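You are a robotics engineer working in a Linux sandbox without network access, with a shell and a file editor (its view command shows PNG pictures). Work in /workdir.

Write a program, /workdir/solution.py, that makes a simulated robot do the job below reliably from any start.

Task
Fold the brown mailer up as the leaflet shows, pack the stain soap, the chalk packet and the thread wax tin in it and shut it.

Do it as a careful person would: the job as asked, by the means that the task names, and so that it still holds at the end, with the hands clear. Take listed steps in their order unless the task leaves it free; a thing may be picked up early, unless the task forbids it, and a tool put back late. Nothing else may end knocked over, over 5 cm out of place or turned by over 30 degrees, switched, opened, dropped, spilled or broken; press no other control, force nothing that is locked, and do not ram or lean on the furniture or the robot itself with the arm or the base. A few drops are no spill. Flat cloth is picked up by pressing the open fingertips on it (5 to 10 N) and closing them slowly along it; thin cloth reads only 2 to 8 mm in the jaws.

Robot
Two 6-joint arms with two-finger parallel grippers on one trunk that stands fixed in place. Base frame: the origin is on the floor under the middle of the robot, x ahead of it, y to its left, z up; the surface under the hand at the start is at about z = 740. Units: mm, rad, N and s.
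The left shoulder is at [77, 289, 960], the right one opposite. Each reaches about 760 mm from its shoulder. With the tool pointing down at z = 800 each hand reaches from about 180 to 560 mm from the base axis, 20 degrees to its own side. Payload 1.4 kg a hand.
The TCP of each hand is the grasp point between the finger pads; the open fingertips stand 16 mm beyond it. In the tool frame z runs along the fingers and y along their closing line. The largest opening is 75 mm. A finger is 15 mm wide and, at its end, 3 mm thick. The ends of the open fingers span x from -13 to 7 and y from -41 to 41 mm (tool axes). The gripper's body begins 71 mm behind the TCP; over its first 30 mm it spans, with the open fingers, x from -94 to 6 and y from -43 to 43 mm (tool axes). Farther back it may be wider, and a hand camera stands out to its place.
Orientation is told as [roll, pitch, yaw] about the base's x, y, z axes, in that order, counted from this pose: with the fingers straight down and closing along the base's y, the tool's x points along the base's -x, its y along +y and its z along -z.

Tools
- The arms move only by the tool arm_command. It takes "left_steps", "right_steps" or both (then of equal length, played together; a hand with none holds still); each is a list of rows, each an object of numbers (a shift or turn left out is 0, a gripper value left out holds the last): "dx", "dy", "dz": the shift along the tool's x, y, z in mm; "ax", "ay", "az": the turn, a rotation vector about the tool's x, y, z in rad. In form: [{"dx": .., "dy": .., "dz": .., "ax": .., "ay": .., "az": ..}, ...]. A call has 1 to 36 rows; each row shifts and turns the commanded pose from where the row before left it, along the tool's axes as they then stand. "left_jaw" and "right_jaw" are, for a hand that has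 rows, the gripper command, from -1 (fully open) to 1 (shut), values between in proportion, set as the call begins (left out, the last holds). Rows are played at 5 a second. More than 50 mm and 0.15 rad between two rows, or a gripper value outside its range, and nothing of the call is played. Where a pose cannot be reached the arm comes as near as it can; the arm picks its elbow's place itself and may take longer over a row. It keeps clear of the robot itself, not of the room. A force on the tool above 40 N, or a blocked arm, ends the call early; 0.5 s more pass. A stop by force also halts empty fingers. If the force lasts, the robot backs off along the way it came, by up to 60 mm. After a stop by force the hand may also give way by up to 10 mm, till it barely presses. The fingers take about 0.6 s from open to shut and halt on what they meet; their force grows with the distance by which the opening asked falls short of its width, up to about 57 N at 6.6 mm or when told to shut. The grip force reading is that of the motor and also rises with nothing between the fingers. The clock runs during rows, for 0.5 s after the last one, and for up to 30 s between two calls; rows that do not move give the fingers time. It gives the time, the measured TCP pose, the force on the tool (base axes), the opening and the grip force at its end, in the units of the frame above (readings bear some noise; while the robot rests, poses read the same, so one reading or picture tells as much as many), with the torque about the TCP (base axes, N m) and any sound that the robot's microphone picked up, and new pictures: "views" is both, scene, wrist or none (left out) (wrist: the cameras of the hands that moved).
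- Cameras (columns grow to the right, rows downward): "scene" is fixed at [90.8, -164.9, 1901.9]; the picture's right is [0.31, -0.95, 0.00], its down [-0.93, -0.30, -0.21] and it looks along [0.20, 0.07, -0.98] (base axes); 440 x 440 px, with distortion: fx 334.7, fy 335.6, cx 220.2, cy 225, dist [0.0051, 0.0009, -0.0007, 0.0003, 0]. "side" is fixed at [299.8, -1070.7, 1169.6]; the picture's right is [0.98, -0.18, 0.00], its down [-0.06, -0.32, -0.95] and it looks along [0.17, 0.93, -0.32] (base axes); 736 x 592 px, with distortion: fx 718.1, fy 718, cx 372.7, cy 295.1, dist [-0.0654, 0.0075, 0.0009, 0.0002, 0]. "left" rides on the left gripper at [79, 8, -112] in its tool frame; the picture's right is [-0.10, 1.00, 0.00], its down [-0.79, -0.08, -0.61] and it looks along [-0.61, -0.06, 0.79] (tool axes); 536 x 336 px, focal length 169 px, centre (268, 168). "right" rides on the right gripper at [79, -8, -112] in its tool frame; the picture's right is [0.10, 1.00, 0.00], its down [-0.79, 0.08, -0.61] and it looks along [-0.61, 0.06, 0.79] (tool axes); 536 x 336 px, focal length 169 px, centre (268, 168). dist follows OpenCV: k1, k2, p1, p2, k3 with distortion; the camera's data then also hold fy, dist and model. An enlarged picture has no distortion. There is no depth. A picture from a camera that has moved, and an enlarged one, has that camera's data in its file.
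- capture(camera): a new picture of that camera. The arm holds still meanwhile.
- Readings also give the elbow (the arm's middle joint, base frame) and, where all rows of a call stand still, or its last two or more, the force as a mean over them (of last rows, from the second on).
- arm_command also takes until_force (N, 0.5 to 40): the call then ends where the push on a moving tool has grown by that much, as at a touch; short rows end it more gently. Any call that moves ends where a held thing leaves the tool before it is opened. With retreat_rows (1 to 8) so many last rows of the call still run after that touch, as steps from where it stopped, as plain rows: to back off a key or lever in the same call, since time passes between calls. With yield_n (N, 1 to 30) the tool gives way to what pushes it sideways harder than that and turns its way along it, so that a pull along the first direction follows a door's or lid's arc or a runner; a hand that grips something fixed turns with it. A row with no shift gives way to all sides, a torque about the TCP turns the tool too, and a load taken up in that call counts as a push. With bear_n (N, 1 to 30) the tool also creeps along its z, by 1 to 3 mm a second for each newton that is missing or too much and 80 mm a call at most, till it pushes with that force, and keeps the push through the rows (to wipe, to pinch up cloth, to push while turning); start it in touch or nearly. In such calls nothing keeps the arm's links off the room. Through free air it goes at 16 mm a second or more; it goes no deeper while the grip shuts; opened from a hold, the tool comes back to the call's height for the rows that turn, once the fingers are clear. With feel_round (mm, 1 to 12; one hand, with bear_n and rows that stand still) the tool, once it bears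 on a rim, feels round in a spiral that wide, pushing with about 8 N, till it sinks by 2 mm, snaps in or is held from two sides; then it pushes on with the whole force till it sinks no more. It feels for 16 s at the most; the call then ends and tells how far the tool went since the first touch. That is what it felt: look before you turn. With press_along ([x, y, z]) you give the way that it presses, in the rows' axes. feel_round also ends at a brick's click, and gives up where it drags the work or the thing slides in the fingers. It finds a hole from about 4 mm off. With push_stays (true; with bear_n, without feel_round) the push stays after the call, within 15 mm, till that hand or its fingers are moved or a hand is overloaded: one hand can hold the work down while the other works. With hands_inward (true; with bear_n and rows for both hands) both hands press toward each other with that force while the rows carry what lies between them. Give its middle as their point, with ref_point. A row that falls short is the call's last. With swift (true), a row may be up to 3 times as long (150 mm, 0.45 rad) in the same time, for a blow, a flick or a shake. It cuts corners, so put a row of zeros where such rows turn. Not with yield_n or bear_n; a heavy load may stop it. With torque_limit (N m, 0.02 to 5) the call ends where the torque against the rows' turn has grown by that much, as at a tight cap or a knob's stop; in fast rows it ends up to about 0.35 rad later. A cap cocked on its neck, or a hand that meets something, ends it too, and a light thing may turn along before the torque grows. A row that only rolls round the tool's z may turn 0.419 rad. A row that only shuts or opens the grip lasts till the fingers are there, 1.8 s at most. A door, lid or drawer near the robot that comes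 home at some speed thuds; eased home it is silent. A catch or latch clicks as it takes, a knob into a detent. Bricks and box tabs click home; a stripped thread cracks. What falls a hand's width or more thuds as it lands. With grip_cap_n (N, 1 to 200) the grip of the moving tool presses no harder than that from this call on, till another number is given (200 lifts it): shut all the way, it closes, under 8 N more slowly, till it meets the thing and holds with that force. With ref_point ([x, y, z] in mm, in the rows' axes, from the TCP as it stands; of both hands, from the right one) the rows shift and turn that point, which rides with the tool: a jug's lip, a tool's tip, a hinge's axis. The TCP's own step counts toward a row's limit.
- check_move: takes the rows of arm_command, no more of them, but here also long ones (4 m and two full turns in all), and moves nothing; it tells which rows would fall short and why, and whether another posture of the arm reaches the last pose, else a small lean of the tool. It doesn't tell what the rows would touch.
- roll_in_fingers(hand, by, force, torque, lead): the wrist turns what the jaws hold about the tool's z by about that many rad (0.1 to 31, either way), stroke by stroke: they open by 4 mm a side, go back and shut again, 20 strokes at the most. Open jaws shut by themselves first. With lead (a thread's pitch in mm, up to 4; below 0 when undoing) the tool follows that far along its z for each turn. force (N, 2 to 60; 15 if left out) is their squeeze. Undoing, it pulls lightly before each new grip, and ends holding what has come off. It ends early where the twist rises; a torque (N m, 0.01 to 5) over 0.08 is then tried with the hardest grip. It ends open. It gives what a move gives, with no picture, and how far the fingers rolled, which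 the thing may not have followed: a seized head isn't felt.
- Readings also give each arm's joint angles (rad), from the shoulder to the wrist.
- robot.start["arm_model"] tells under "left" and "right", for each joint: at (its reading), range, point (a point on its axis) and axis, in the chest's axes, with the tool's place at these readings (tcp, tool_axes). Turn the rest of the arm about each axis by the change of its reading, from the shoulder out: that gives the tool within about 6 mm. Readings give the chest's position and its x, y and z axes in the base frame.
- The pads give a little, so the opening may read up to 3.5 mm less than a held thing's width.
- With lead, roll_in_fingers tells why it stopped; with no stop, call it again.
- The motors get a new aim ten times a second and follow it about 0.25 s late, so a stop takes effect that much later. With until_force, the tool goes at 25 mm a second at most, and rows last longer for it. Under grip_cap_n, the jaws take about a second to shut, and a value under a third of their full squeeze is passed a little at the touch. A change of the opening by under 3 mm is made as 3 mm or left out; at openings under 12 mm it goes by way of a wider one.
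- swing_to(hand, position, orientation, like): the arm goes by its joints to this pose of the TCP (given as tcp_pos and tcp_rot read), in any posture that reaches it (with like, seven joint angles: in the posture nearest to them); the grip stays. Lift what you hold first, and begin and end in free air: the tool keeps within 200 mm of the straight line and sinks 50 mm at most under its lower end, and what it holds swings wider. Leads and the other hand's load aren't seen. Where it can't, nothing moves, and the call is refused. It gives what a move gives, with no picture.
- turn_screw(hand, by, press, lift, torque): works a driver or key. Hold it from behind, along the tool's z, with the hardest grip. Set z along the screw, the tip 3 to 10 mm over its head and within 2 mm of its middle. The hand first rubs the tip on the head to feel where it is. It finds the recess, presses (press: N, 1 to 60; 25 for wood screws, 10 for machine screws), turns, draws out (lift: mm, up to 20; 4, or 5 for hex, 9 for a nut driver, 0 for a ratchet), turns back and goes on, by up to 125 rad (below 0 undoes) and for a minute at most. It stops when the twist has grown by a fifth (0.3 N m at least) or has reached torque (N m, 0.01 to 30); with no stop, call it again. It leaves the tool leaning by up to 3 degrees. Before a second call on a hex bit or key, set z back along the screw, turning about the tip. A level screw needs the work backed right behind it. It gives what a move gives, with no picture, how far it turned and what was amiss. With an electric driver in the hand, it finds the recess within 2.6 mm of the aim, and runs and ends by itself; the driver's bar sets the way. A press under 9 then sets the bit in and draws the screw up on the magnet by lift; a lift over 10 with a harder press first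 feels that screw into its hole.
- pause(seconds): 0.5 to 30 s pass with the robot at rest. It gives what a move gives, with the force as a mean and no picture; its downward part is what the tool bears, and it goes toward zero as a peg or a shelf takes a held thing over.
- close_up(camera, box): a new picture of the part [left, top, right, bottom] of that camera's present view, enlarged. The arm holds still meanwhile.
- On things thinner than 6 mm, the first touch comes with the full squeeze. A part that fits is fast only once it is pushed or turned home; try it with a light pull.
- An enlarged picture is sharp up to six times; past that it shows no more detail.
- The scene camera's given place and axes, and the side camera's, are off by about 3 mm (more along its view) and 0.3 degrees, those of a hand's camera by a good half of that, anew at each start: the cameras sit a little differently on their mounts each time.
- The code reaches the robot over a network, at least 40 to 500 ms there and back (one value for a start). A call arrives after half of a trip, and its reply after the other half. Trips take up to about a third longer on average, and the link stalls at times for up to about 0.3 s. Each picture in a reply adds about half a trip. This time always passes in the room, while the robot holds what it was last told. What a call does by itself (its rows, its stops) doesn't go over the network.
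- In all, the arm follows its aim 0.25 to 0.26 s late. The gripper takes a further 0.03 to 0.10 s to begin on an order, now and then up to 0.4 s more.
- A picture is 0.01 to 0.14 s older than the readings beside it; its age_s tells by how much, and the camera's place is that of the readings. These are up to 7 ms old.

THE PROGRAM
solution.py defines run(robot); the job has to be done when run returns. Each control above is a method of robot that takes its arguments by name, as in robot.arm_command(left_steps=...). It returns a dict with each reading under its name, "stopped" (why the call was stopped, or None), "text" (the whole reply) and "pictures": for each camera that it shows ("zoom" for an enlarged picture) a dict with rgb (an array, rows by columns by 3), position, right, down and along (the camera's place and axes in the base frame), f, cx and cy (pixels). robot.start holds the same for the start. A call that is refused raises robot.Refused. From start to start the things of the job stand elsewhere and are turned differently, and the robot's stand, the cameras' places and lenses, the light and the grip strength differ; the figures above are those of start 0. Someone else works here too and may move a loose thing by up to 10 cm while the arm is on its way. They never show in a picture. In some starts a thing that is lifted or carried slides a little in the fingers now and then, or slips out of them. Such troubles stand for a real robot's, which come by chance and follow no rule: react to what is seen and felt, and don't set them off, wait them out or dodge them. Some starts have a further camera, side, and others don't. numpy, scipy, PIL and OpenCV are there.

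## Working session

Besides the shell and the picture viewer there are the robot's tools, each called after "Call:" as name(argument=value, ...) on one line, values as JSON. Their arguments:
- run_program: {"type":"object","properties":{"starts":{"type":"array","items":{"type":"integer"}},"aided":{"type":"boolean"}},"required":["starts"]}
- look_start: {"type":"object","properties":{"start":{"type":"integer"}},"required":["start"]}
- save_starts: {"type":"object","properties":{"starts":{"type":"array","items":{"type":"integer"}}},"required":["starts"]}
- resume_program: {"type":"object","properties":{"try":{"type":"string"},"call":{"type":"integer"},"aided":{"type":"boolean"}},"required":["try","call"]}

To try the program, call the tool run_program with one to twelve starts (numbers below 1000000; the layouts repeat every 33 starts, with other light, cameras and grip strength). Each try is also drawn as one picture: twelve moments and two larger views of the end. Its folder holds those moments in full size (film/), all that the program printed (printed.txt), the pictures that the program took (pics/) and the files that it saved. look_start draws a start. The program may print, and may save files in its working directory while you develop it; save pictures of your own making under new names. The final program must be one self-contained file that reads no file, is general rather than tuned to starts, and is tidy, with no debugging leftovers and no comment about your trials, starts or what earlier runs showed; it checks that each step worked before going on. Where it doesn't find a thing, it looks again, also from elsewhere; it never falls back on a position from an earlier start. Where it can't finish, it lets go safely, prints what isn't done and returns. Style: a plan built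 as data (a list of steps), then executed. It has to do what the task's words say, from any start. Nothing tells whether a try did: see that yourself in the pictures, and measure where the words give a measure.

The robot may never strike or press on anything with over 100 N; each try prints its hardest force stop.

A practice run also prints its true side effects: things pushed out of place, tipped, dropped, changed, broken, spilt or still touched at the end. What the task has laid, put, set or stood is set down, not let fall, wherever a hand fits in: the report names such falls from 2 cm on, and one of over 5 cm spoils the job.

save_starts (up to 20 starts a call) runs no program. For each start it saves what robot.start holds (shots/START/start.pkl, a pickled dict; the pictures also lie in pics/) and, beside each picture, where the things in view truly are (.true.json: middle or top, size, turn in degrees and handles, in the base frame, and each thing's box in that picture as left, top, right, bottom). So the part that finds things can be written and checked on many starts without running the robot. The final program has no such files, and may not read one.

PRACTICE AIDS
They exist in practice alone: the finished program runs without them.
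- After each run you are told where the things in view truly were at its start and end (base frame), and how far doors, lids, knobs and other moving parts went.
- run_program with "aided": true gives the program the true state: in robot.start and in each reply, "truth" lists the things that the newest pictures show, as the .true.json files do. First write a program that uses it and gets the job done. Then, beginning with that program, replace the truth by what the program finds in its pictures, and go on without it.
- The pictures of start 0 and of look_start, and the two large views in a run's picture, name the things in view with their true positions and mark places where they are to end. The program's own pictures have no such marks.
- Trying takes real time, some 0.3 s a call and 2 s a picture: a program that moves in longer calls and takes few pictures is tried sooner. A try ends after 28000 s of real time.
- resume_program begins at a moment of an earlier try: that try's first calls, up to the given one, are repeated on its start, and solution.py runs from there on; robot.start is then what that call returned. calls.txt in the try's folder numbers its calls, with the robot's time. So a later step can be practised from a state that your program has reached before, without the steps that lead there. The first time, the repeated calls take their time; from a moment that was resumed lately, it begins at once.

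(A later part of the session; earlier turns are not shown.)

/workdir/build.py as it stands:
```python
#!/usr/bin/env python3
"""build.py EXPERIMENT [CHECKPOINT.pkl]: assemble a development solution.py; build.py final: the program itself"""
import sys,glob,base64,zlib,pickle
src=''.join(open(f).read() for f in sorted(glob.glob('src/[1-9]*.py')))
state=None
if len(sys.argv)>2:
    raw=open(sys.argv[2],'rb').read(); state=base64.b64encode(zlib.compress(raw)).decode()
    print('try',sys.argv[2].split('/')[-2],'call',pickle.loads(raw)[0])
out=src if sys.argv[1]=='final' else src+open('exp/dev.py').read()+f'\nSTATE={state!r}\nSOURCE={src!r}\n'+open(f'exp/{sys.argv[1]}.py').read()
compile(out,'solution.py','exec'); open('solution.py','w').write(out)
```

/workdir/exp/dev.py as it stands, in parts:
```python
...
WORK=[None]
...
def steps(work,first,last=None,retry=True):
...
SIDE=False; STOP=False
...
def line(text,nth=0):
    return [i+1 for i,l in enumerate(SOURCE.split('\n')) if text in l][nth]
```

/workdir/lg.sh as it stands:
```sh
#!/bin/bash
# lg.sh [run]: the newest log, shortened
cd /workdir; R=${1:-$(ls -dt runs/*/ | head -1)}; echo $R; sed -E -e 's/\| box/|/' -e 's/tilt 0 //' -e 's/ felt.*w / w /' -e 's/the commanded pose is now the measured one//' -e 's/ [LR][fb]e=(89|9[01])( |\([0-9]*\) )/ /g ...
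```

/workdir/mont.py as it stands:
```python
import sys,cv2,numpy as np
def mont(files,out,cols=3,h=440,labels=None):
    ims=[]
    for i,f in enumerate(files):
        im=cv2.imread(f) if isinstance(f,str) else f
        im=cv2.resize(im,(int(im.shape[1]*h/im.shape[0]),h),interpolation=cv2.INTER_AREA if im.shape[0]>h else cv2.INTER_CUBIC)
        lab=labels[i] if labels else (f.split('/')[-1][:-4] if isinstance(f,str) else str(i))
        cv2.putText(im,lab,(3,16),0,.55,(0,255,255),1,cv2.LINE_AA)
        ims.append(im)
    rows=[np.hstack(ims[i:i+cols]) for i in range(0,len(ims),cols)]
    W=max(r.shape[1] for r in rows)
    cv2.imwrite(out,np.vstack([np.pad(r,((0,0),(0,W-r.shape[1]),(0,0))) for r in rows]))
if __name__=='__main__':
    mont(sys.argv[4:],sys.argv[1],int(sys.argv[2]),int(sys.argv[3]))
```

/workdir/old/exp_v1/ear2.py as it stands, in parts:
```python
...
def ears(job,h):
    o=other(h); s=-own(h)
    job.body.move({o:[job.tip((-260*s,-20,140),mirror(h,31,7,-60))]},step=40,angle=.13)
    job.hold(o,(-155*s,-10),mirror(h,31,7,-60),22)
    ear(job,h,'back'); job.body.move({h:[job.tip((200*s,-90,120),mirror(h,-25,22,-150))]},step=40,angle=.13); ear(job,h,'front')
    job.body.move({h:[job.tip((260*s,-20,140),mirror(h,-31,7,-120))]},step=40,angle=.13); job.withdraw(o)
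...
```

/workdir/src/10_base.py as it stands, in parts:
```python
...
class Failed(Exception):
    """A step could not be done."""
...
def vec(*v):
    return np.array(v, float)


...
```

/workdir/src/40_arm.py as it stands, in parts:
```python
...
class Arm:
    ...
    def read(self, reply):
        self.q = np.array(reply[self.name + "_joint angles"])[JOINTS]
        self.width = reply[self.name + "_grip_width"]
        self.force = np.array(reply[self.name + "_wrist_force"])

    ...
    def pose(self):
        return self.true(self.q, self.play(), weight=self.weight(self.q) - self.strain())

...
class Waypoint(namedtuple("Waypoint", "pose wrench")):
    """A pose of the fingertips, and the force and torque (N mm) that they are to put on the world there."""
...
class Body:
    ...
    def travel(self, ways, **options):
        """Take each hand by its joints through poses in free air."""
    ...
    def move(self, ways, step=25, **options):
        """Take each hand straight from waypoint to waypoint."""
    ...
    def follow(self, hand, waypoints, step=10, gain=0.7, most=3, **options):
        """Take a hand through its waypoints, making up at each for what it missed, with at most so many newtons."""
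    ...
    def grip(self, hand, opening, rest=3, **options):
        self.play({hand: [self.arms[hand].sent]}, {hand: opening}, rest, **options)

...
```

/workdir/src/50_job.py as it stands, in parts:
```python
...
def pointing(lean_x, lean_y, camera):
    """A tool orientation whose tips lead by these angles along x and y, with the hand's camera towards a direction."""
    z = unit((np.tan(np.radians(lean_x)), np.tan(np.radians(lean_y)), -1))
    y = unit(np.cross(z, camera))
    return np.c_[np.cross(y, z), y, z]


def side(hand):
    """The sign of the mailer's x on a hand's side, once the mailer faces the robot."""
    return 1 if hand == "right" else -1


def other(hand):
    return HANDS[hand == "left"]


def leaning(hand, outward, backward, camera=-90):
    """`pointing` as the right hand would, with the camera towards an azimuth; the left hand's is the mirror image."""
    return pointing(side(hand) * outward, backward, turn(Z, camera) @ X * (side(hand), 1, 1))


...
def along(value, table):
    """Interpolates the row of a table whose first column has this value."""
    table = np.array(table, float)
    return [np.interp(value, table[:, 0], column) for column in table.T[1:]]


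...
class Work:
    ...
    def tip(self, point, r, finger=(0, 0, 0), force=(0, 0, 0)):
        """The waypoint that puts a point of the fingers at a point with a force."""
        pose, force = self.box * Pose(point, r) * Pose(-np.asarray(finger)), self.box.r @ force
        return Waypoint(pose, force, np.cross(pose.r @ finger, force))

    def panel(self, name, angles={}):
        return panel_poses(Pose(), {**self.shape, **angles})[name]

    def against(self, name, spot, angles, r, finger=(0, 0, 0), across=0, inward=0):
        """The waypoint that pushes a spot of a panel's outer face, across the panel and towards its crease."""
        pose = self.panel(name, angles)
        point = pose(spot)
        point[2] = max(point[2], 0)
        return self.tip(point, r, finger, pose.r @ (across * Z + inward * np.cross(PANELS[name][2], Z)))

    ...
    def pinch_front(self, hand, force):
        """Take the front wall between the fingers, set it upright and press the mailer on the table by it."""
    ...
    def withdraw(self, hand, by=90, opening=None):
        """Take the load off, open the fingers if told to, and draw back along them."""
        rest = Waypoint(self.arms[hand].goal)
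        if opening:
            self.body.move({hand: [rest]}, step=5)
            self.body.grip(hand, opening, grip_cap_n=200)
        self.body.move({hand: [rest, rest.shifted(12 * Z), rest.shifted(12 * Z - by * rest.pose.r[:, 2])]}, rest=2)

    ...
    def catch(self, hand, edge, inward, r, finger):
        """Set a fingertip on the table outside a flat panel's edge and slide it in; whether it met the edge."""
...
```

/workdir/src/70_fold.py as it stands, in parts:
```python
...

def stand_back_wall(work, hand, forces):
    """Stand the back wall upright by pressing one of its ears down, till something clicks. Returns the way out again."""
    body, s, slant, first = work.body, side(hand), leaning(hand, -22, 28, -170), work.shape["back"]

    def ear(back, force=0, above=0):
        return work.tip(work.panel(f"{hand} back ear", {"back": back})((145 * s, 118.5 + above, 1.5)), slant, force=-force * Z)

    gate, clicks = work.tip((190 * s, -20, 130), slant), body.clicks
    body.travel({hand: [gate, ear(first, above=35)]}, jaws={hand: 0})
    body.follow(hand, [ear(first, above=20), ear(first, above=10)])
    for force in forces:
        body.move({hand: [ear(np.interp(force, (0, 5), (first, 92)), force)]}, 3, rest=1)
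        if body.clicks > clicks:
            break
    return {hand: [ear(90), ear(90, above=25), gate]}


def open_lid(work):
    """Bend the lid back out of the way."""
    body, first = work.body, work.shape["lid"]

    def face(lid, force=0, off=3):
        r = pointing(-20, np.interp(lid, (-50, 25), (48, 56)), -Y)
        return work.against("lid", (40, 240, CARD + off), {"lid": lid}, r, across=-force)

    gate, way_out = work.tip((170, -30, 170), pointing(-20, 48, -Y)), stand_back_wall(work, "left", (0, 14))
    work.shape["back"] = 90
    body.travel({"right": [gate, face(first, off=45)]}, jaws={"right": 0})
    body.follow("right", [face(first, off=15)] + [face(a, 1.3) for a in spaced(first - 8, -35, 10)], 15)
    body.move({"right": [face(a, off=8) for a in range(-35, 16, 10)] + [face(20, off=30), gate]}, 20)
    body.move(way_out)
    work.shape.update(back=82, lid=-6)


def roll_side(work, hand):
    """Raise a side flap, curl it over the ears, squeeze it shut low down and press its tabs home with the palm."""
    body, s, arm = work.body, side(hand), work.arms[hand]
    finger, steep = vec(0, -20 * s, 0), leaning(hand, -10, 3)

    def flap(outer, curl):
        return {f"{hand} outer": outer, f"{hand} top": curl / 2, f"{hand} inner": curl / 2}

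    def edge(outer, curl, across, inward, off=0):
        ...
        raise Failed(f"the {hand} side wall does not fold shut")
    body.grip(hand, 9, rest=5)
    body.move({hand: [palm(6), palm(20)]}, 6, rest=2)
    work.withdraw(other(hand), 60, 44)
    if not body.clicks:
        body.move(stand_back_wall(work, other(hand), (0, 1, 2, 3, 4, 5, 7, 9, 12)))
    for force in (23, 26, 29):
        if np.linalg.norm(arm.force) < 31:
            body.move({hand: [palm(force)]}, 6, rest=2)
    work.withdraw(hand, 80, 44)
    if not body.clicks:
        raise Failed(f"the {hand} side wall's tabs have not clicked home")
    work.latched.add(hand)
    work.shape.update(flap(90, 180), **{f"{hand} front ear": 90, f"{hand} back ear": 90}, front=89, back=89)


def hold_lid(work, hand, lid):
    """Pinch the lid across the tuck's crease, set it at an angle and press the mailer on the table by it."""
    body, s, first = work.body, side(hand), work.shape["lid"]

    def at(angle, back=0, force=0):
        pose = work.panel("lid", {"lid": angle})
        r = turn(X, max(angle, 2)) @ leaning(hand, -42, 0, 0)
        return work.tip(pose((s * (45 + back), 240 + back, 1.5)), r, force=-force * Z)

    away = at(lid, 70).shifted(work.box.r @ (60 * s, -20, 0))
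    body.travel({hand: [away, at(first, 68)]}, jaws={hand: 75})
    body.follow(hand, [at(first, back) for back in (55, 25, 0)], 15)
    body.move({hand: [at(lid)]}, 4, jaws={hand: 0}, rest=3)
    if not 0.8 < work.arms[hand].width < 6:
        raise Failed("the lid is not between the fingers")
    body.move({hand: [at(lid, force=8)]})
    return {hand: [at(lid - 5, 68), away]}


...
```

View /workdir/v/a.png

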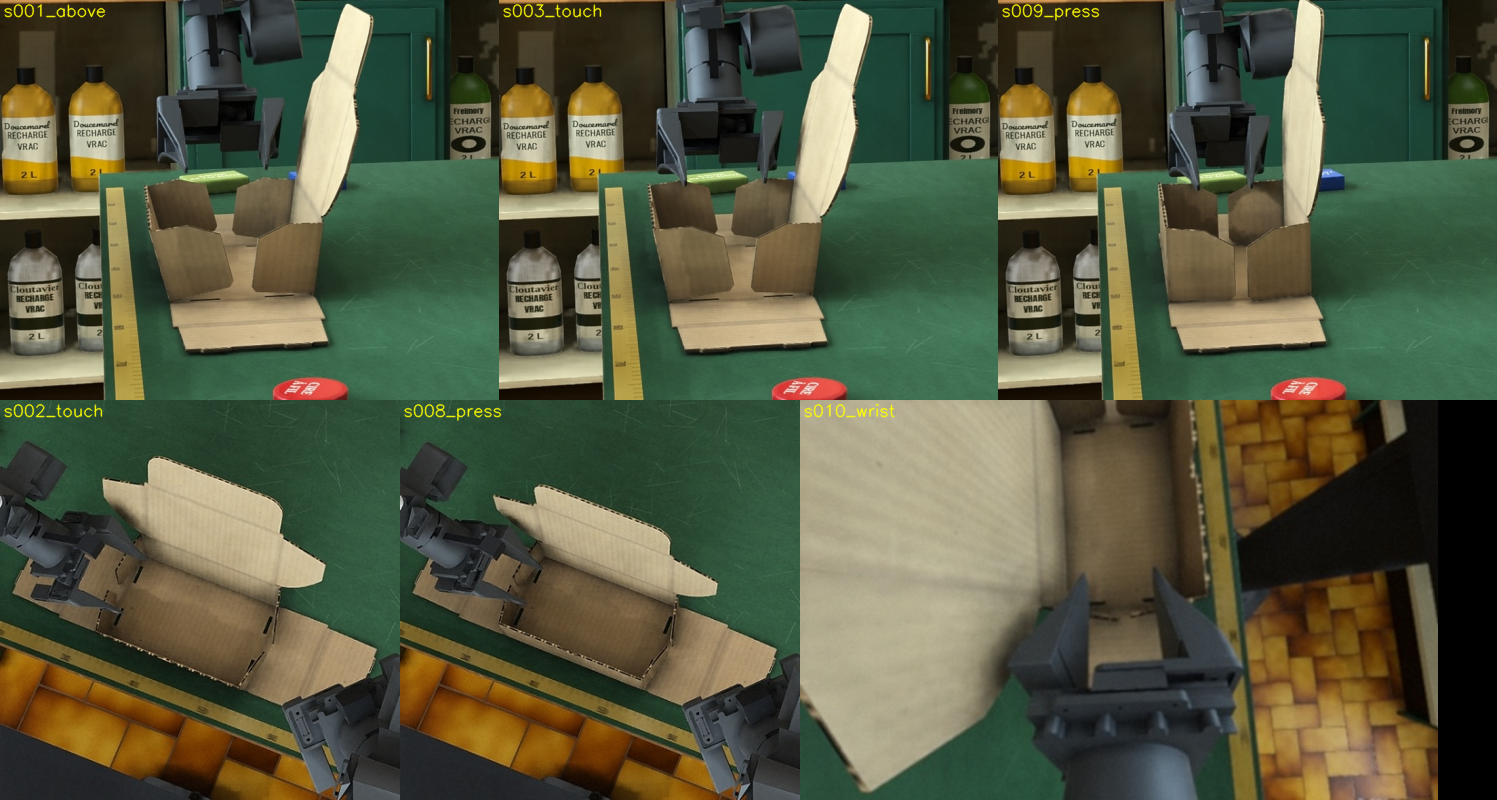

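```bash
cd /workdir; python3 - <<'E'
p='src/70_fold.py'; s=open(p).read()
a=s.index('def roll_side'); b=s.index('def hold_lid')
s=s[:a]+'''def on_ears(work, hand, height, force=0, out=0):
    """The waypoint at which each open finger lies across one of a side's ears."""
    s = side(hand)
    return work.tip(((104 + out) * s, 0, height), pointing(-42 * s, 8, Z), (-24, 0, -14), -force * Z)


def curl_flap(work, hand):
    """Lift a side flap by its edge, get the fingertips under it and raise it till it arches over the ears."""
    body, s = work.body, side(hand)
    finger, steep, low = vec(0, -20 * s, 0), leaning(hand, -10, 3), leaning(hand, -38, 5)

    def flap(outer, curl):
        return {f"{hand} outer": outer, f"{hand} top": curl / 2, f"{hand} inner": curl / 2}

    def edge(outer, curl, across, inward, off=0):
        return work.against(f"{hand} inner", (s * (246 + off), -8, 0), flap(outer, curl), steep, finger, across, inward)

    def face(outer, curl):
        y, *lean = along(outer + curl, [(20, -10, -38, 5), (60, -10, -35.3, 15), (140, 12, -30, 42)])
        return work.against(f"{hand} inner", (234 * s, y, outer / 12 - 12), flap(outer, curl), leaning(hand, *lean), across=1.3)

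    body.travel({hand: [work.tip((270 * s, -8, 70), steep, finger)]}, jaws={hand: 40})
    if work.catch(hand, (246 * s, -8), -s * X, steep, finger):
        body.move({hand: [edge(0, 0, -4, 8), edge(0, 0, -1, 8)]})
        body.move({hand: [edge(*row) for row in ((1, 2, 0.5, 7), (3, 6, 1, 7), (6, 12, 1.3, 6.5), (9, 22, 1.5, 6),
                                                 (11, 35, 1.5, 5.5), (12, 50, 1.5, 5))]}, 4)
        body.move({hand: [edge(12, 50, 0, 1.5), edge(7, 36, 0, 0.5, 3), edge(3, 22, 0, 0, 10), edge(0, 15, 0, 0, 25)]}, 10)
    body.move({hand: [work.tip((275 * s, -10, 15), low)]}, 15, jaws={hand: 0})
    body.follow(hand, [work.tip((255 * s, -10, 5), low), work.tip((238 * s, -10, 5), low, force=-s * X)])
    body.follow(hand, [face(*row) for row in ((8, 22), (18, 28), (30, 33), (45, 38), (60, 42), (75, 46), (88, 52))])


# the inner fingertip's place, the opening, the hand's lean and its push while it rolls a flap down
ROLL = [(64, 117, 68, -28, 1), (54, 104, 68, -25, 2), (48, 90, 66, -23, 3), (47, 74, 64, -20, 4), (53, 59, 56, -16, 4),
        (62, 46, 46, -10, 3), (64, 34, 44, -4, 2), (66, 27, 41, -2, 2)]


def roll_side(work, hand):
    """Curl a side flap over the ears, squeeze it shut low down and press its tabs home with the palm.

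    Till one side is latched, the other hand has to stand the front and back walls upright for that.
    """
    body, s, arm, helper = work.body, side(hand), work.arms[hand], other(hand)

    def astride(x, z, opening, lean=0, force=0):
        return work.tip((s * x, 15, z), leaning(hand, lean, 43), (0, s * opening / 2, 0), -force * Z)

    def palm(force):
        return work.tip((100 * s, -47, 73), leaning(hand, 0, 43), (6, 0, -87), -force * Z)

    def loosen():
        body.move({hand: [astride(78, 27, 28)]}, jaws={hand: 28}, rest=2)

    def squeeze():
        body.move({hand: [astride(94, 23, 9)]}, 6, jaws={hand: 0}, rest=5)
        if not 6 < arm.width < 12:
            raise Failed(f"the {hand} side wall does not fold shut")

    work.pinch_front(helper, 20)
    curl_flap(work, hand)
    for opening in (24, 48):
        body.move({hand: [astride(64, 117, opening, -28, 1)]}, 10, jaws={hand: opening})
    body.clicks = 0
    for row in ROLL:
        body.follow(hand, [astride(*row)], jaws={hand: row[2]})
    loosen()
    squeeze()
    if not work.latched:
        work.withdraw(helper, 60, 44)
        body.travel({helper: [on_ears(work, helper, 150, out=80), on_ears(work, helper, 105)]}, jaws={helper: 75})
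        body.follow(helper, [on_ears(work, helper, height) for height in (90, 80)])
        body.move({helper: [on_ears(work, helper, 72), on_ears(work, helper, 67, 9)]}, 4, rest=1)
    for again in range(3):
        if again or not work.latched:
            loosen()
            for opening in (62, 50) * (not work.latched):
                body.move({helper: [on_ears(work, helper, 64, 12)]}, jaws={helper: opening}, rest=2)
            squeeze()
        body.grip(hand, 9, rest=5)
        for force in (14, 19, 23, 26, 29):
            if np.linalg.norm(arm.force) < 31:
                body.move({hand: [palm(6 + force / 2), palm(force)]}, 6, rest=2)
        body.move({hand: [palm(0)]})
        if body.clicks:
            break
    else:
        for row in ROLL[::-1]:
            body.move({hand: [astride(*row[:4])]}, 10, jaws={hand: row[2]})
        body.move({hand: [astride(150, 130, 68, -28)]}, 10)
        raise Failed(f"the {hand} side wall's tabs have not clicked home")
    work.withdraw(helper, 60, 50)
    work.withdraw(hand, 80, 44)
    work.latched.add(hand)
    work.shape.update({f"{hand} {name}": 90 for name in ("outer", "top", "inner", "front ear", "back ear")}, front=89, back=89)


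'''+s[b:]
s=s.replace("[palm(6 + force / 2), palm(force)]","[palm(force)]")
open(p,'w').write(s)
E
cat > exp/t1.py <<'E'
FEED=False; STOP=True; SIDE=False
L=line('    if not work.latched:')
def TRACE(f,l,n): return 4 if f in('roll_side','loosen','squeeze') and (l>=L or f!='roll_side') else 0
def experiment(work,nxt):
    steps(work,nxt,'roll_side_l')
E
python3 build.py t1 runs/077_start7/ck_roll_side_r.pkl
```

```text
try 077_start7 call 327
```

Call:
resume_program(try="077_start7", call=327, aided=true)

```text
start 7: the program ran to its end; ended at 799 s after 156 calls; force stops 0; side effects: order box left front ear is still touched; picture: runs/082_start7/film.png
truly, at the start (base frame, mm): brown mailer middle [486.0, 77.0, 741.0], turned -136.0 degrees; stain soap middle [474.0, 332.0, 749.0], turned 1.0 degrees; brown mailer inside top [489.0, 74.0, 743.0], turned -136.0 degrees; chalk packet middle [742.0, 310.0, 748.0], turned 130.0 degrees; thread wax tin middle [441.0, -304.0, 748.0], turned -101.0 degrees; brown mailer right inner wall middle [332.0, -71.0, 741.0], turned to 0.0 degrees (shut 90.0, open 0.0); brown mailer right wall top middle [359.0, -45.0, 741.0], turned to 0.0 degrees (shut 90.0, open 0.0); brown mailer right front ear middle [329.0, 57.0, 741.0], turned to -0.0 degrees (shut 90.0, open 0.0); brown mailer right outer wall middle [387.0, -19.0, 741.0], turned to 0.0 degrees (shut 90.0, open 0.0); brown mailer front wall middle [420.0, 146.0, 741.0], turned to 0.0 degrees (shut 90.0, open 0.0); brown mailer right back ear middle [460.0, -80.0, 741.0], turned to 0.0 degrees (shut 90.0, open 0.0); brown mailer left front ear middle [513.0, 233.0, 741.0], turned to -0.0 degrees (shut 90.0, open 0.0); brown mailer right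 lid wing middle [533.0, -143.0, 741.0], turned to 0.0 degrees (shut 90.0, open 0.0); brown mailer back wall middle [553.0, 7.0, 741.0], turned to -0.0 degrees (shut 90.0, open 0.0); brown mailer left outer wall middle [586.0, 172.0, 741.0], turned to 0.0 degrees (shut 90.0, open 0.0); brown mailer left wall top middle [614.0, 198.0, 741.0], turned to 0.0 degrees (shut 90.0, open 0.0)
truly, at the end (base frame, mm): brown mailer middle [404.0, 10.0, 742.0], turned -91.0 degrees; stain soap middle [404.0, 407.0, 749.0], turned 18.0 degrees; brown mailer inside top [408.0, 10.0, 743.0], turned -91.0 degrees; chalk packet middle [526.0, 399.0, 748.0], turned -169.0 degrees; thread wax tin middle [411.0, -388.0, 748.0], turned -114.0 degrees; brown mailer left front ear middle [373.0, 116.0, 774.0], turned to 78.5 degrees (shut 90.0, open 0.0); brown mailer left back ear middle [445.0, 115.0, 778.0], turned to 77.8 degrees (shut 90.0, open 0.0); brown mailer right wall top middle [401.0, -102.0, 813.0], turned to 43.8 degrees (shut 90.0, open 0.0); brown mailer left outer wall middle [407.0, 148.0, 742.0], turned to 0.3 degrees (shut 90.0, open 0.0); brown mailer left lid wing middle [491.0, 126.0, 869.0], turned to -1.2 degrees (shut 90.0, open 0.0); brown mailer front wall middle [343.0, 11.0, 776.0], turned to 91.6 degrees (shut 90.0, open 0.0); brown mailer right outer wall middle [401.0, -99.0, 776.0], turned to 81.0 degrees (shut 90.0, open 0.0); brown mailer left wall top middle [408.0, 186.0, 742.0], turned to 0.7 degrees (shut 90.0, open 0.0); brown mailer right lid wing middle [485.0, -110.0, 869.0], turned to 0.0 degrees (shut 90.0, open 0.0); brown mailer right inner wall middle [402.0, -68.0, 804.0], turned to 74.4 degrees (shut 90.0, open 0.0); brown mailer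 right front ear middle [369.0, -90.0, 774.0], turned to 89.2 degrees (shut 90.0, open 0.0)
truly, parts that move: brown mailer right inner wall turns from 90 (shut) to 0 (open) degrees: 0 at the start, -0.3 to 124.3 on the way, 74.4 at the end; brown mailer right wall top turns from 90 (shut) to 0 (open) degrees: 0 at the start, 0 to 70.4 on the way, 43.8 at the end; brown mailer right front ear turns from 90 (shut) to 0 (open) degrees: -0 at the start, -0 to 90 on the way, 89.2 at the end; brown mailer right outer wall turns from 90 (shut) to 0 (open) degrees: 0 at the start, 0 to 90.5 on the way, 81 at the end; brown mailer front wall turns from 90 (shut) to 0 (open) degrees: 0 at the start, 0 to 91.6 on the way, 91.6 at the end; brown mailer right back ear turns from 90 (shut) to 0 (open) degrees: 0 at the start, 0 to 97.7 on the way, 87.9 at the end; brown mailer left front ear turns from 90 (shut) to 0 (open) degrees: -0 at the start, -0 to 80.3 on the way, 78.5 at the end; brown mailer right lid wing turns from 90 (shut) to 0 (open) degrees: 0 at the start, 0 to 0 on the way, 0 at the end
Trouble at 'roll the right side wall in': the right side wall's tabs have not clicked home.
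```

```bash
cd /workdir; N=80 W=150 ./lg.sh | sed -e 's/ err .*//' -e 's/miss.*read/read/'
```

```text
runs/082_start7/
    364 squeeze:1581 r tip [98.1 19.  32.8] read [ -1.5   5.  -13.3] w 9.0
[366] squeeze1581: front=86 back=79 Lfe=79 Lbe=78 Rtop=54(0) Rinner=124(0) | 396 9 -90
    370 roll_side:1596 l tip [-76.2   2.  113.1] read [ 0.5 -0.4 -2.6] w 75.1
[372] roll_side1596: front=86 back=82 Lfe=79 Lbe=78 Rtop=59(0) Rinner=121(0) | 400 11 -90
    373 roll_side:1597 l tip [-76.7   2.4  97.4] read [ 1.5 -0.5 -1.6] w 75.1
[375] roll_side1597: front=86 back=82 Lfe=79 Lbe=78 Rtop=59(0) Rinner=121(0) | 400 11 -90
    376 roll_side:1597 l tip [-77.    2.   84.1] read [ 1.1 -0.2 -1.4] w 75.1
[378] roll_side1597: front=86 back=82 Lfe=79 Lbe=78 Rtop=59(0) Rinner=121(0) | 400 11 -90
    379 roll_side:1598 l tip [-78.4   3.2  71.3] read [  1.8   3.  -12.9] w 74.5
[381] roll_side1598: front=86 back=82 Lfe=80 Lbe=79 Rtop=59(0) Rinner=121(0) | 400 11 -90
    382 loosen:1578 r tip [88.7 18.  25.6] read [-2.6  2.1  0. ] w 28.4
[384] loosen1578: front=86 back=82 Lfe=80 Lbe=79 Rtop=50(0) Rinner=111(0) | 400 11 -90
    385 roll_side:1603 l tip [-77.6   3.3  70.2] read [  3.1   1.1 -17.2] w 61.5
[387] roll_side1603: front=91(87) back=83 Lfe=78 Lbe=78 Rtop=49(0) Rinner=111(0) | 400 11 -90
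    388 roll_side:1603 l tip [-75.6  -0.7  69.7] read [  3.7  -0.2 -15.6] w 50.5
[390] roll_side1603: front=91(87) back=83 Lfe=78 Lbe=78 Rtop=49(0) Rinner=110(0) | 401 10 -91
    391 squeeze:1581 r tip [97.2 17.9 23.8] read [  0.1   1.8 -10.2] w 8.1
[393] squeeze1581: front=91(87) back=82 Lfe=78 Lbe=78 Rtop=57(0) Rinner=122(0) | 401 10 -91
    394 roll_side:1605 r tip [96.9 17.7 22.3] read [ 1.1  0.6 -7.1] w 9.3
[396] roll_side1605: front=91(87) back=82 Lfe=79 Lbe=78 Rtop=60(0) Rinner=120(0) | 401 10 -91
    398 roll_side:1608 r tip [98.1 18.4 18.7] read [ -2.7   7.3 -29.7] w 9.3
[400] roll_side1608: front=91(87) back=82 Lfe=79 Lbe=78 Rtop=68(0) Rinner=112(0) | 401 10 -91
    401 roll_side:1608 r tip [99.3 17.9 18. ] read [ -2.2   7.1 -35.3] w 9.3
[403] roll_side1608: front=91(87) back=86(80) Lfe=80 Lbe=78 Rtop=69(0) Rinner=111(0) | 402 10 -91
    404 roll_side:1609 r tip [97.  18.9 21.1] read [ -3.    8.2 -16.3] w 9.3
[406] roll_side1609: front=91(87) back=86(80) Lfe=80 Lbe=78 Rtop=70(0) Rinner=110(0) | 402 10 -91
    407 loosen:1578 r tip [89.4 18.2 22.4] read [-1.   1.3  0.8] w 28.7
[409] loosen1578: front=91(87) back=83 Lfe=80 Lbe=78 Rtop=60(0) Rinner=101(0) | 402 10 -91
    410 roll_side:1603 l tip [-78.    5.1  70.2] read [ -0.3   0.8 -14.9] w 61.2
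[412] roll_side1603: front=91(87) back=83 Lfe=80 Lbe=78 Rtop=58(0) Rinner=104(0) | 401 10 -91
    413 roll_side:1603 l tip [-77.9   2.6  69.9] read [ -0.    1.2 -15.7] w 50.2
[415] roll_side1603: front=91(87) back=83 Lfe=79 Lbe=78 Rtop=58(0) Rinner=104(0) | 402 10 -91
    416 squeeze:1581 r tip [97.3 18.4 22.1] read [ 2.2  0.  -6.4] w 8.1
[418] squeeze1581: front=91(87) back=82 Lfe=79 Lbe=78 Rtop=60(0) Rinner=120(0) | 402 10 -91
    419 roll_side:1605 r tip [96.8 17.8 21.8] read [ 1.  -0.6 -6. ] w 9.3
[421] roll_side1605: front=91(87) back=82 Lfe=79 Lbe=78 Rtop=63(0) Rinner=117(0) | 402 10 -91
    422 roll_side:1608 r tip [98.5 18.8 18.8] read [ -0.1   6.1 -29.2] w 9.3
[424] roll_side1608: front=91(87) back=84 Lfe=79 Lbe=78 Rtop=69(0) Rinner=111(0) | 403 10 -91
    425 roll_side:1608 r tip [100.   17.4  17.4] read [  0.1   5.8 -32.4] w 9.3
[427] roll_side1608: front=91(87) back=84 Lfe=79 Lbe=78 Rtop=70(0) Rinner=110(0) | 403 10 -91
    428 roll_side:1609 r tip [97.1 19.  21. ] read [ -0.5   5.6 -14.9] w 9.3
[430] roll_side1609: front=91(87) back=84 Lfe=79 Lbe=78 Rtop=70(0) Rinner=110(0) | 403 10 -91
    431 loosen:1578 r tip [88.2 19.9 23.8] read [-0.9 -1.4 -0.3] w 28.4
[433] loosen1578: front=91(87) back=83 Lfe=79 Lbe=78 Rtop=62(0) Rinner=99(0) | 403 10 -91
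    434 roll_side:1603 l tip [-78.8   8.3  71. ] read [  0.    0.  -14.6] w 61.8
[436] roll_side1603: front=91(87) back=83 Lfe=79 Lbe=78 Rtop=60(0) Rinner=102(0) | 402 10 -91
    437 roll_side:1603 l tip [-78.7   4.3  69.6] read [  0.2   0.2 -15.3] w 49.9
[439] roll_side1603: front=91(87) back=83 Lfe=78 Lbe=78 Rtop=59(0) Rinner=103(0) | 403 10 -92
    440 squeeze:1581 r tip [97.8 18.4 22.5] read [ 1.5 -0.6 -5.7] w 8.1
[442] squeeze1581: front=91(87) back=82 Lfe=78 Lbe=78 Rtop=61(0) Rinner=119(0) | 404 10 -91
    443 roll_side:1605 r tip [97.4 18.2 21.8] read [ 0.8 -0.4 -3.9] w 9.3
[445] roll_side1605: front=91(87) back=82 Lfe=78 Lbe=78 Rtop=63(0) Rinner=116(0) | 404 10 -91
    446 roll_side:1608 r tip [97.9 18.9 19.8] read [ -0.6   5.3 -28.2] w 9.3
[448] roll_side1608: front=91(87) back=82 Lfe=78 Lbe=78 Rtop=69(0) Rinner=111(0) | 404 10 -91
    449 roll_side:1608 r tip [99.2 18.4 18.6] read [ -1.7   5.6 -32.3] w 9.3
[451] roll_side1608: front=91(87) back=82 Lfe=78 Lbe=78 Rtop=70(0) Rinner=110(0) | 404 10 -91
    452 roll_side:1609 r tip [97.4 19.2 21.5] read [ -2.4   6.  -13.9] w 9.6
[454] roll_side1609: front=91(87) back=82 Lfe=78 Lbe=78 Rtop=70(0) Rinner=109(0) | 404 10 -91
    455 roll_side:1614 r tip [85.5 19.5 23.1] read [-0.4 -0.4  1.5] w 41.5
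[457] roll_side1614: front=91(87) back=83 Lfe=78 Lbe=78 Rtop=58(0) | 404 10 -91
    458 roll_side:1614 r tip [83.1 10.7 22.8] read [ 2.9 -2.8  2.1] w 44.4
[460] roll_side1614: front=91(87) back=83 Lfe=78 Lbe=78 Rtop=55(0) | 404 10 -91
    461 roll_side:1614 r tip [85.   9.2 31. ] read [ 2.7 -2.6  1.8] w 44.4
[463] roll_side1614: front=91(87) back=82 Lfe=78 Lbe=78 Rtop=52(0) | 404 10 -91
    464 roll_side:1614 r tip [81.2  8.7 39.8] read [ 3.1 -2.2  2.1] w 56.5
[466] roll_side1614: front=91(87) back=82 Lfe=78 Lbe=78 Rtop=48(0) Rinner=81(0) | 404 10 -91
    467 roll_side:1614 r tip [79.1 10.3 50.7] read [ 3.6 -3.7  2. ] w 63.5
[469] roll_side1614: front=92(87) back=82 Lfe=78 Lbe=78 Rbe=88(78) Router=81(0) Rtop=44(0) Rinner=75(0) | 404 10 -91
    470 roll_side:1614 r tip [80.2 11.6 65.9] read [ 1.6 -3.1  2.6] w 66.7
[472] roll_side1614: front=92(87) back=82 Lfe=79 Lbe=78 Rbe=88(78) Router=81(0) Rtop=44(0) Rinner=75(0) | 404 10 -91
    473 roll_side:1614 r tip [84.1 12.5 80.9] read [ 2.7 -3.   2.8] w 66.4
[475] roll_side1614: front=92(87) back=82 Lfe=79 Lbe=78 Rbe=88(78) Router=81(0) Rtop=44(0) Rinner=75(0) | 404 10 -91
    476 roll_side:1614 r tip [93.5 13.3 91.7] read [ 2.  -3.5  2.6] w 66.4
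[478] roll_side1614: front=92(87) back=82 Lfe=78 Lbe=78 Rbe=88(78) Router=81(0) Rtop=44(0) Rinner=75(0) | 404 10 -91
    479 roll_side:1615 r tip [179.5  14.3 107.6] read [ 2.1 -4.6  1.6] w 66.4
[481] roll_side1615: front=92(87) back=83 Lfe=78 Lbe=78 Router=81(0) Rtop=44(0) Rinner=74(0) | 404 10 -91
[481] TROUBLE in roll_side_r : <run_path>.Failed: the right side wall's tabs have not clicked home @ ['roll_side:1616']
     l tip [-78.3   5.   69.9] read [ -0.3   0.6 -14.8] w 49.9
     r tip [179.5  14.3 107.6] read [ 2.1 -4.6  1.6] w 66.4
[483] trouble: front=92(87) back=82 Lfe=78 Lbe=78 Router=81(0) Rtop=44(0) Rinner=74(0) | 404 10 -91
```

```bash
cd /workdir; python3 - <<'E'
p='src/70_fold.py'; s=open(p).read()
a=s.index('def on_ears'); b=s.index('def curl_flap')
s=s[:a]+s[b:]
a=s.index('    if not work.latched:\n        work.withdraw(helper'); b=s.index('        body.grip(hand, 9, rest=5)')
s=s[:a]+'''    if not work.latched:
        body.move({hand: [Waypoint(arm.pose(), -4 * Z)]}, 3, rest=1)
        work.withdraw(helper, 60, 44)
        stand_back_wall(work, helper)
    for again in range(3):
        if again or not work.latched:
            loosen()
            squeeze()
'''+s[b:]
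s=s.replace("the other hand has to stand the front and back walls upright for that.","the other hand has to stand the back wall upright for that, or its ear is in the way.")
a=s.index('def stand_back_wall'); b=s.index('def open_lid')
s=s[:a]+'''def stand_back_wall(work, hand):
    """Stand the back wall upright by pressing one of its ears down. Returns the way out again."""
    body, s, slant, first = work.body, side(hand), leaning(hand, -22, 28, -170), work.shape["back"]

    def ear(back, force=0, above=0):
        return work.tip(work.panel(f"{hand} back ear", {"back": back})((141 * s, 121 + above, 1.5)), slant, force=-force * Z)

    gate = work.tip((190 * s, -20, 130), slant)
    body.travel({hand: [gate, ear(first, above=35)]}, jaws={hand: 0})
    body.follow(hand, [ear(first, above=20), ear(first, above=10)])
    body.move({hand: [ear(first), ear(92, 5), ear(92, 14)]}, 3, rest=1)
    return {hand: [ear(90), ear(90, above=25), gate]}


'''+s[b:]
s=s.replace('stand_back_wall(work, "left", (0, 14))','stand_back_wall(work, "left")')
s=s.replace("    work.withdraw(helper, 60, 50)\n","    work.withdraw(helper, 60, 44)\n")
open(p,'w').write(s)
E
cat > exp/t1.py <<'E'
FEED=False; STOP=True; SIDE=False
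L=line('    if not work.latched:');L2=line('for row in ROLL[::-1]')
def TRACE(f,l,n): return 4 if f in('roll_side','loosen','squeeze') and (L<=l<L2 or f!='roll_side') and not WORK[0].latched else 0
def experiment(work,nxt):
    steps(work,nxt)
E
python3 build.py t1 runs/077_start7/ck_roll_side_r.pkl
```

```text
try 077_start7 call 327
```

Call:
resume_program(try="077_start7", call=327, aided=true)

```text
start 7: the program ran to its end; ended at 785 s after 115 calls; force stops 0; side effects: order box left back ear is still touched; picture: runs/083_start7/film.png
truly, at the start (base frame, mm): brown mailer middle [486.0, 77.0, 741.0], turned -136.0 degrees; stain soap middle [474.0, 332.0, 749.0], turned 1.0 degrees; brown mailer inside top [489.0, 74.0, 743.0], turned -136.0 degrees; chalk packet middle [742.0, 310.0, 748.0], turned 130.0 degrees; thread wax tin middle [441.0, -304.0, 748.0], turned -101.0 degrees; brown mailer right inner wall middle [332.0, -71.0, 741.0], turned to 0.0 degrees (shut 90.0, open 0.0); brown mailer right wall top middle [359.0, -45.0, 741.0], turned to 0.0 degrees (shut 90.0, open 0.0); brown mailer right front ear middle [329.0, 57.0, 741.0], turned to -0.0 degrees (shut 90.0, open 0.0); brown mailer right outer wall middle [387.0, -19.0, 741.0], turned to 0.0 degrees (shut 90.0, open 0.0); brown mailer front wall middle [420.0, 146.0, 741.0], turned to 0.0 degrees (shut 90.0, open 0.0); brown mailer right back ear middle [460.0, -80.0, 741.0], turned to 0.0 degrees (shut 90.0, open 0.0); brown mailer left front ear middle [513.0, 233.0, 741.0], turned to -0.0 degrees (shut 90.0, open 0.0); brown mailer right lid wing middle [533.0, -143.0, 741.0], turned to 0.0 degrees (shut 90.0, open 0.0); brown mailer back wall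 middle [553.0, 7.0, 741.0], turned to -0.0 degrees (shut 90.0, open 0.0); brown mailer left outer wall middle [586.0, 172.0, 741.0], turned to 0.0 degrees (shut 90.0, open 0.0); brown mailer left wall top middle [614.0, 198.0, 741.0], turned to 0.0 degrees (shut 90.0, open 0.0)
truly, at the end (base frame, mm): brown mailer middle [398.0, 13.0, 742.0], turned -90.0 degrees; stain soap middle [404.0, 407.0, 749.0], turned 18.0 degrees; brown mailer inside top [402.0, 13.0, 743.0], turned -90.0 degrees; chalk packet middle [526.0, 399.0, 748.0], turned -169.0 degrees; thread wax tin middle [411.0, -388.0, 748.0], turned -114.0 degrees; brown mailer left back ear middle [432.0, 116.0, 774.0], turned to 83.7 degrees (shut 90.0, open 0.0); brown mailer left front ear middle [361.0, 118.0, 777.0], turned to 79.0 degrees (shut 90.0, open 0.0); brown mailer left outer wall middle [399.0, 151.0, 742.0], turned to 0.2 degrees (shut 90.0, open 0.0); brown mailer left lid wing middle [463.0, 131.0, 871.0], turned to -1.1 degrees (shut 90.0, open 0.0); brown mailer left wall top middle [399.0, 189.0, 742.0], turned to 0.8 degrees (shut 90.0, open 0.0); brown mailer right wall top middle [397.0, -91.0, 813.0], turned to 50.7 degrees (shut 90.0, open 0.0); brown mailer right lid wing middle [462.0, -105.0, 871.0], turned to -0.9 degrees (shut 90.0, open 0.0); brown mailer right outer wall middle [397.0, -92.0, 777.0], turned to 87.4 degrees (shut 90.0, open 0.0); brown mailer left inner wall middle [399.0, 226.0, 742.0], turned to -0.0 degrees (shut 90.0, open 0.0); brown mailer right front ear middle [360.0, -87.0, 778.0], turned to 89.2 degrees (shut 90.0, open 0.0); brown mailer right back ear middle [430.0, -87.0, 774.0], turned to 89.5 degrees (shut 90.0, open 0.0)
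truly, parts that move: brown mailer right inner wall turns from 90 (shut) to 0 (open) degrees: 0 at the start, -0.4 to 124.7 on the way, 90.9 at the end; brown mailer right wall top turns from 90 (shut) to 0 (open) degrees: 0 at the start, 0 to 70 on the way, 50.7 at the end; brown mailer right front ear turns from 90 (shut) to 0 (open) degrees: -0 at the start, -0 to 90 on the way, 89.2 at the end; brown mailer right outer wall turns from 90 (shut) to 0 (open) degrees: 0 at the start, 0 to 90.5 on the way, 87.4 at the end; brown mailer front wall turns from 90 (shut) to 0 (open) degrees: 0 at the start, 0 to 86.2 on the way, 84.5 at the end; brown mailer right back ear turns from 90 (shut) to 0 (open) degrees: 0 at the start, 0 to 97.6 on the way, 89.5 at the end; brown mailer left front ear turns from 90 (shut) to 0 (open) degrees: -0 at the start, -0 to 79.3 on the way, 79 at the end; brown mailer right lid wing turns from 90 (shut) to 0 (open) degrees: 0 at the start, -0.9 to 0 on the way, -0.9 at the end
Trouble at 'roll the right side wall in': the right side wall's tabs have not clicked home.
```

```bash
cd /workdir; N=80 W=150 ./lg.sh | sed -e 's/ err .*//' -e 's/miss.*read/read/' -e 's/ Lfe=.. Lbe=..//'
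```

```text
runs/083_start7/
    361 loosen:1569 r tip [87.1 18.  36. ] read [-3.7  8.  -9. ] w 31.9
[363] loosen1569: front=85 back=77 Rtop=38(0) Rinner=112(0) | 396 9 -90
    364 squeeze:1572 r tip [98.4 20.3 34.1] read [ -3.3   7.4 -14.1] w 8.4
[366] squeeze1572: front=85 back=79 Rtop=55(0) Rinner=124(0) | 397 9 -90
    367 roll_side:1586 r tip [97.8 20.7 34.2] read [ 0.9 -1.2 -6.1] w 8.1
[369] roll_side1586: front=85 back=80 Rtop=56(0) Rinner=123(0) | 397 9 -90
    377 loosen:1569 r tip [89.8 17.4 23.5] read [-2.6  1.9 -2. ] w 28.1
[379] loosen1569: front=86 back=91(80) Rtop=48(0) Rinner=112(0) | 397 9 -90
    380 squeeze:1572 r tip [97.  17.1 22.2] read [ 2.7 -1.  -9.8] w 8.4
[382] squeeze1572: front=86 back=91(80)(77) Rtop=58(0) Rinner=122(0) | 397 10 -90
    383 roll_side:1593 r tip [97.4 17.  21.7] read [ 1.5  1.1 -8.6] w 9.0
[385] roll_side1593: front=86 back=91(80)(77) Rtop=60(0) Rinner=120(0) | 397 10 -90
    386 roll_side:1596 r tip [98.2 17.9 21.5] read [  1.5   3.9 -27.9] w 8.7
[388] roll_side1596: front=86 back=91(80)(77) Rtop=61(0) Rinner=118(0) | 397 10 -90
    389 roll_side:1596 r tip [100.   16.1  17.8] read [  1.3   3.8 -31.3] w 9.0
[391] roll_side1596: front=86 back=91(80)(77) Rtop=63(0) Rinner=117(0) | 397 10 -90
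    392 roll_side:1597 r tip [97.5 17.5 21.2] read [  0.1   5.3 -12.8] w 9.0
[394] roll_side1597: front=86 back=91(80)(77) Rtop=64(0) Rinner=116(0) | 397 10 -90
    395 loosen:1569 r tip [88.7 19.8 24.5] read [-0.6 -1.4  3.6] w 28.1
[397] loosen1569: front=86 back=91(80)(77) Rtop=56(0) Rinner=105(0) | 397 10 -90
    398 squeeze:1572 r tip [96.5 18.7 23.2] read [ 2.4 -0.2 -3.8] w 8.1
[400] squeeze1572: front=86 back=92(80)(77) Rtop=58(0) Rinner=122(0) | 397 11 -90
    401 roll_side:1593 r tip [94.4 17.4 22.7] read [ 3.  -1.7 -0.8] w 9.6
[403] roll_side1593: front=86 back=91(80)(77) Rtop=59(0) Rinner=120(0) | 397 12 -90
    405 roll_side:1596 r tip [95.8 18.8 20.4] read [  0.7   6.9 -28.5] w 9.3
[407] roll_side1596: front=84 back=91(80)(77) Rtop=67(0) Rinner=113(0) | 398 12 -90
    408 roll_side:1596 r tip [98.2 16.9 17.8] read [ -1.    6.5 -31.4] w 9.3
[410] roll_side1596: front=84 back=91(80)(77) Rtop=69(0) Rinner=111(0) | 398 12 -90
    411 roll_side:1597 r tip [95.  18.6 21.7] read [ -1.2   7.1 -14.6] w 9.3
[413] roll_side1597: front=86 back=91(80)(77) Rtop=70(0) Rinner=110(0) | 398 12 -90
    414 loosen:1569 r tip [89.4 18.7 23. ] read [-1.6 -0.2  1.7] w 28.4
[416] loosen1569: front=86 back=91(80)(77) Rtop=62(0) Rinner=101(0) | 398 12 -90
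    417 squeeze:1572 r tip [94.3 18.2 22.8] read [ 2.7 -1.  -6.2] w 8.1
[419] squeeze1572: front=86 back=91(80)(77) Rtop=62(0) Rinner=117(0) | 397 13 -90
    420 roll_side:1593 r tip [94.6 17.1 21.5] read [ 1.6 -0.2 -3. ] w 9.3
[422] roll_side1593: front=86 back=91(80)(77) Rtop=63(0) Rinner=117(0) | 398 13 -90
    423 roll_side:1596 r tip [94.4 18.5 20.5] read [  1.5   5.4 -28.4] w 9.3
[425] roll_side1596: front=86 back=91(80)(77) Rtop=69(0) Rinner=111(0) | 398 13 -90
    426 roll_side:1596 r tip [96.2 16.6 17.4] read [  0.1   5.1 -31.6] w 9.3
[428] roll_side1596: front=86 back=91(80)(77) Rtop=70(0) Rinner=110(0) | 398 13 -90
    429 roll_side:1597 r tip [94.3 17.8 20.6] read [ -1.4   7.1 -12.7] w 9.3
[431] roll_side1597: front=86 back=91(80)(77) Rtop=70(0) Rinner=110(0) | 398 13 -90
[440] TROUBLE in roll_side_r : <run_path>.Failed: the right side wall's tabs have not clicked home @ ['roll_side:1604']
     l tip [-108.7   17.5   57.8] read [  1.1   0.2 -11.3] w 0.0
     r tip [179.5  15.1 107.9] read [ 0.9 -4.   1.3] w 66.4
[442] trouble: front=86 back=92(80)(77) Rtop=51(0) | 398 13 -90
```

```bash
cd /workdir; grep -h -B7 -A2 "click" runs/07[0-6]*/log.txt | sed -E -e 's/\| box.*//' -e 's/miss.*read/read/' -e 's/ felt//' -e 's/ (L|R)[fb]e=[0-9]*(\([0-9]*\))?//g' -e 's/\([0-9]*\)//g' | cut -c1-130 | head -60; grep -E "^\[(388|391|407|410)\]" runs/083_start7/log.txt | cut -c1-200
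```

```text
    317 roll_side:1458 r tip [98.  19.8 29.1] read [-1.2  0.8 -6.1] [-0.6  2.7 -5.8] w 9.0
[318] roll_side1458: front=86 back=81 Router=90 Rtop=51 Rinner=122 
   note 319 ['stopped in row 1 (right hand): the held thing left the tool; the commanded pose is now the measured one']
    320 roll_side:1459 r tip [99.3 19.5 19.4] read [  0.8   5.  -30.7] [ -0.1   4.7 -19.6] w 9.4
[321] roll_side1459: front=86 back=82 Router=90 Rtop=62 Rinner=117 
   note 324 ['heard: click, click']
    325 roll_side:1465 r tip [100.   19.7  16.5] read [  0.9   2.9 -29.9] [  0.3   3.9 -20.2] w 9.5
[326] roll_side1465: front=88 back=88 Router=90 Rtop=91 Rinner=90 
[333] roll_side_r: front=88 back=86 Router=90 Rtop=90 Rinner=90 tuck=-1 
    369 roll_side:1458 l tip [-99.2  17.1  26.9] read [-0.4 -0.3 -2.6] [ 0.9  0.8 -2.3] w 10.1
[370] roll_side1458: front=87 back=90 Louter=90 Ltop=69 Linner=110 Router=90 Rtop=90 Rinner=90 
   note 371 ['heard: click, click', 'stopped in row 9 (left hand): the held thing left the tool; the commanded pose is now the mea
    372 roll_side:1459 l tip [-100.9   17.2   16.4] read [  1.5   2.6 -27.4] [  0.3   2.6 -15.6] w 8.6
[373] roll_side1459: front=87 back=90 Louter=90 Ltop=86 Linner=95 Router=90 Rtop=90 Rinner=90 
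[388] roll_side1596: front=86 back=91(80) Lfe=79 Rfe=90(81) Lbe=81(77) Rbe=90(78) Router=90(0) Rtop=61(0) Rinner=118(0) | box 397 10 -90 tilt 0 err -5.9 -9.5 -0.7
[391] roll_side1596: front=86 back=91(80) Lfe=79 Rfe=90(81) Lbe=81(77) Rbe=90(78) Router=90(0) Rtop=63(0) Rinner=117(0) | box 397 10 -90 tilt 0 err -5.9 -9.5 -0.7
[407] roll_side1596: front=84 back=91(80) Lfe=79 Rfe=90(81) Lbe=83(77) Rbe=90(78) Router=90(0) Rtop=67(0) Rinner=113(0) | box 398 12 -90 tilt 0 err -6.9 -11.5 -0.7
[410] roll_side1596: front=84 back=91(80) Lfe=79 Rfe=90(81) Lbe=83(77) Rbe=90(78) Router=90(0) Rtop=69(0) Rinner=111(0) | box 398 12 -90 tilt 0 err -6.9 -11.5 -0.7
```

```bash
cd /workdir; R=runs/083_start7; ls $R/*.jpg | sed -n 13,16p; python3 mont.py v/a.png 2 640 $(ls $R/*.jpg | sed -n 15,16p)
```

```text
runs/083_start7/s012_roll_side1596.jpg
runs/083_start7/s013_roll_side1596.jpg
runs/083_start7/s014_roll_side1596.jpg
runs/083_start7/s015_roll_side1596.jpg
```

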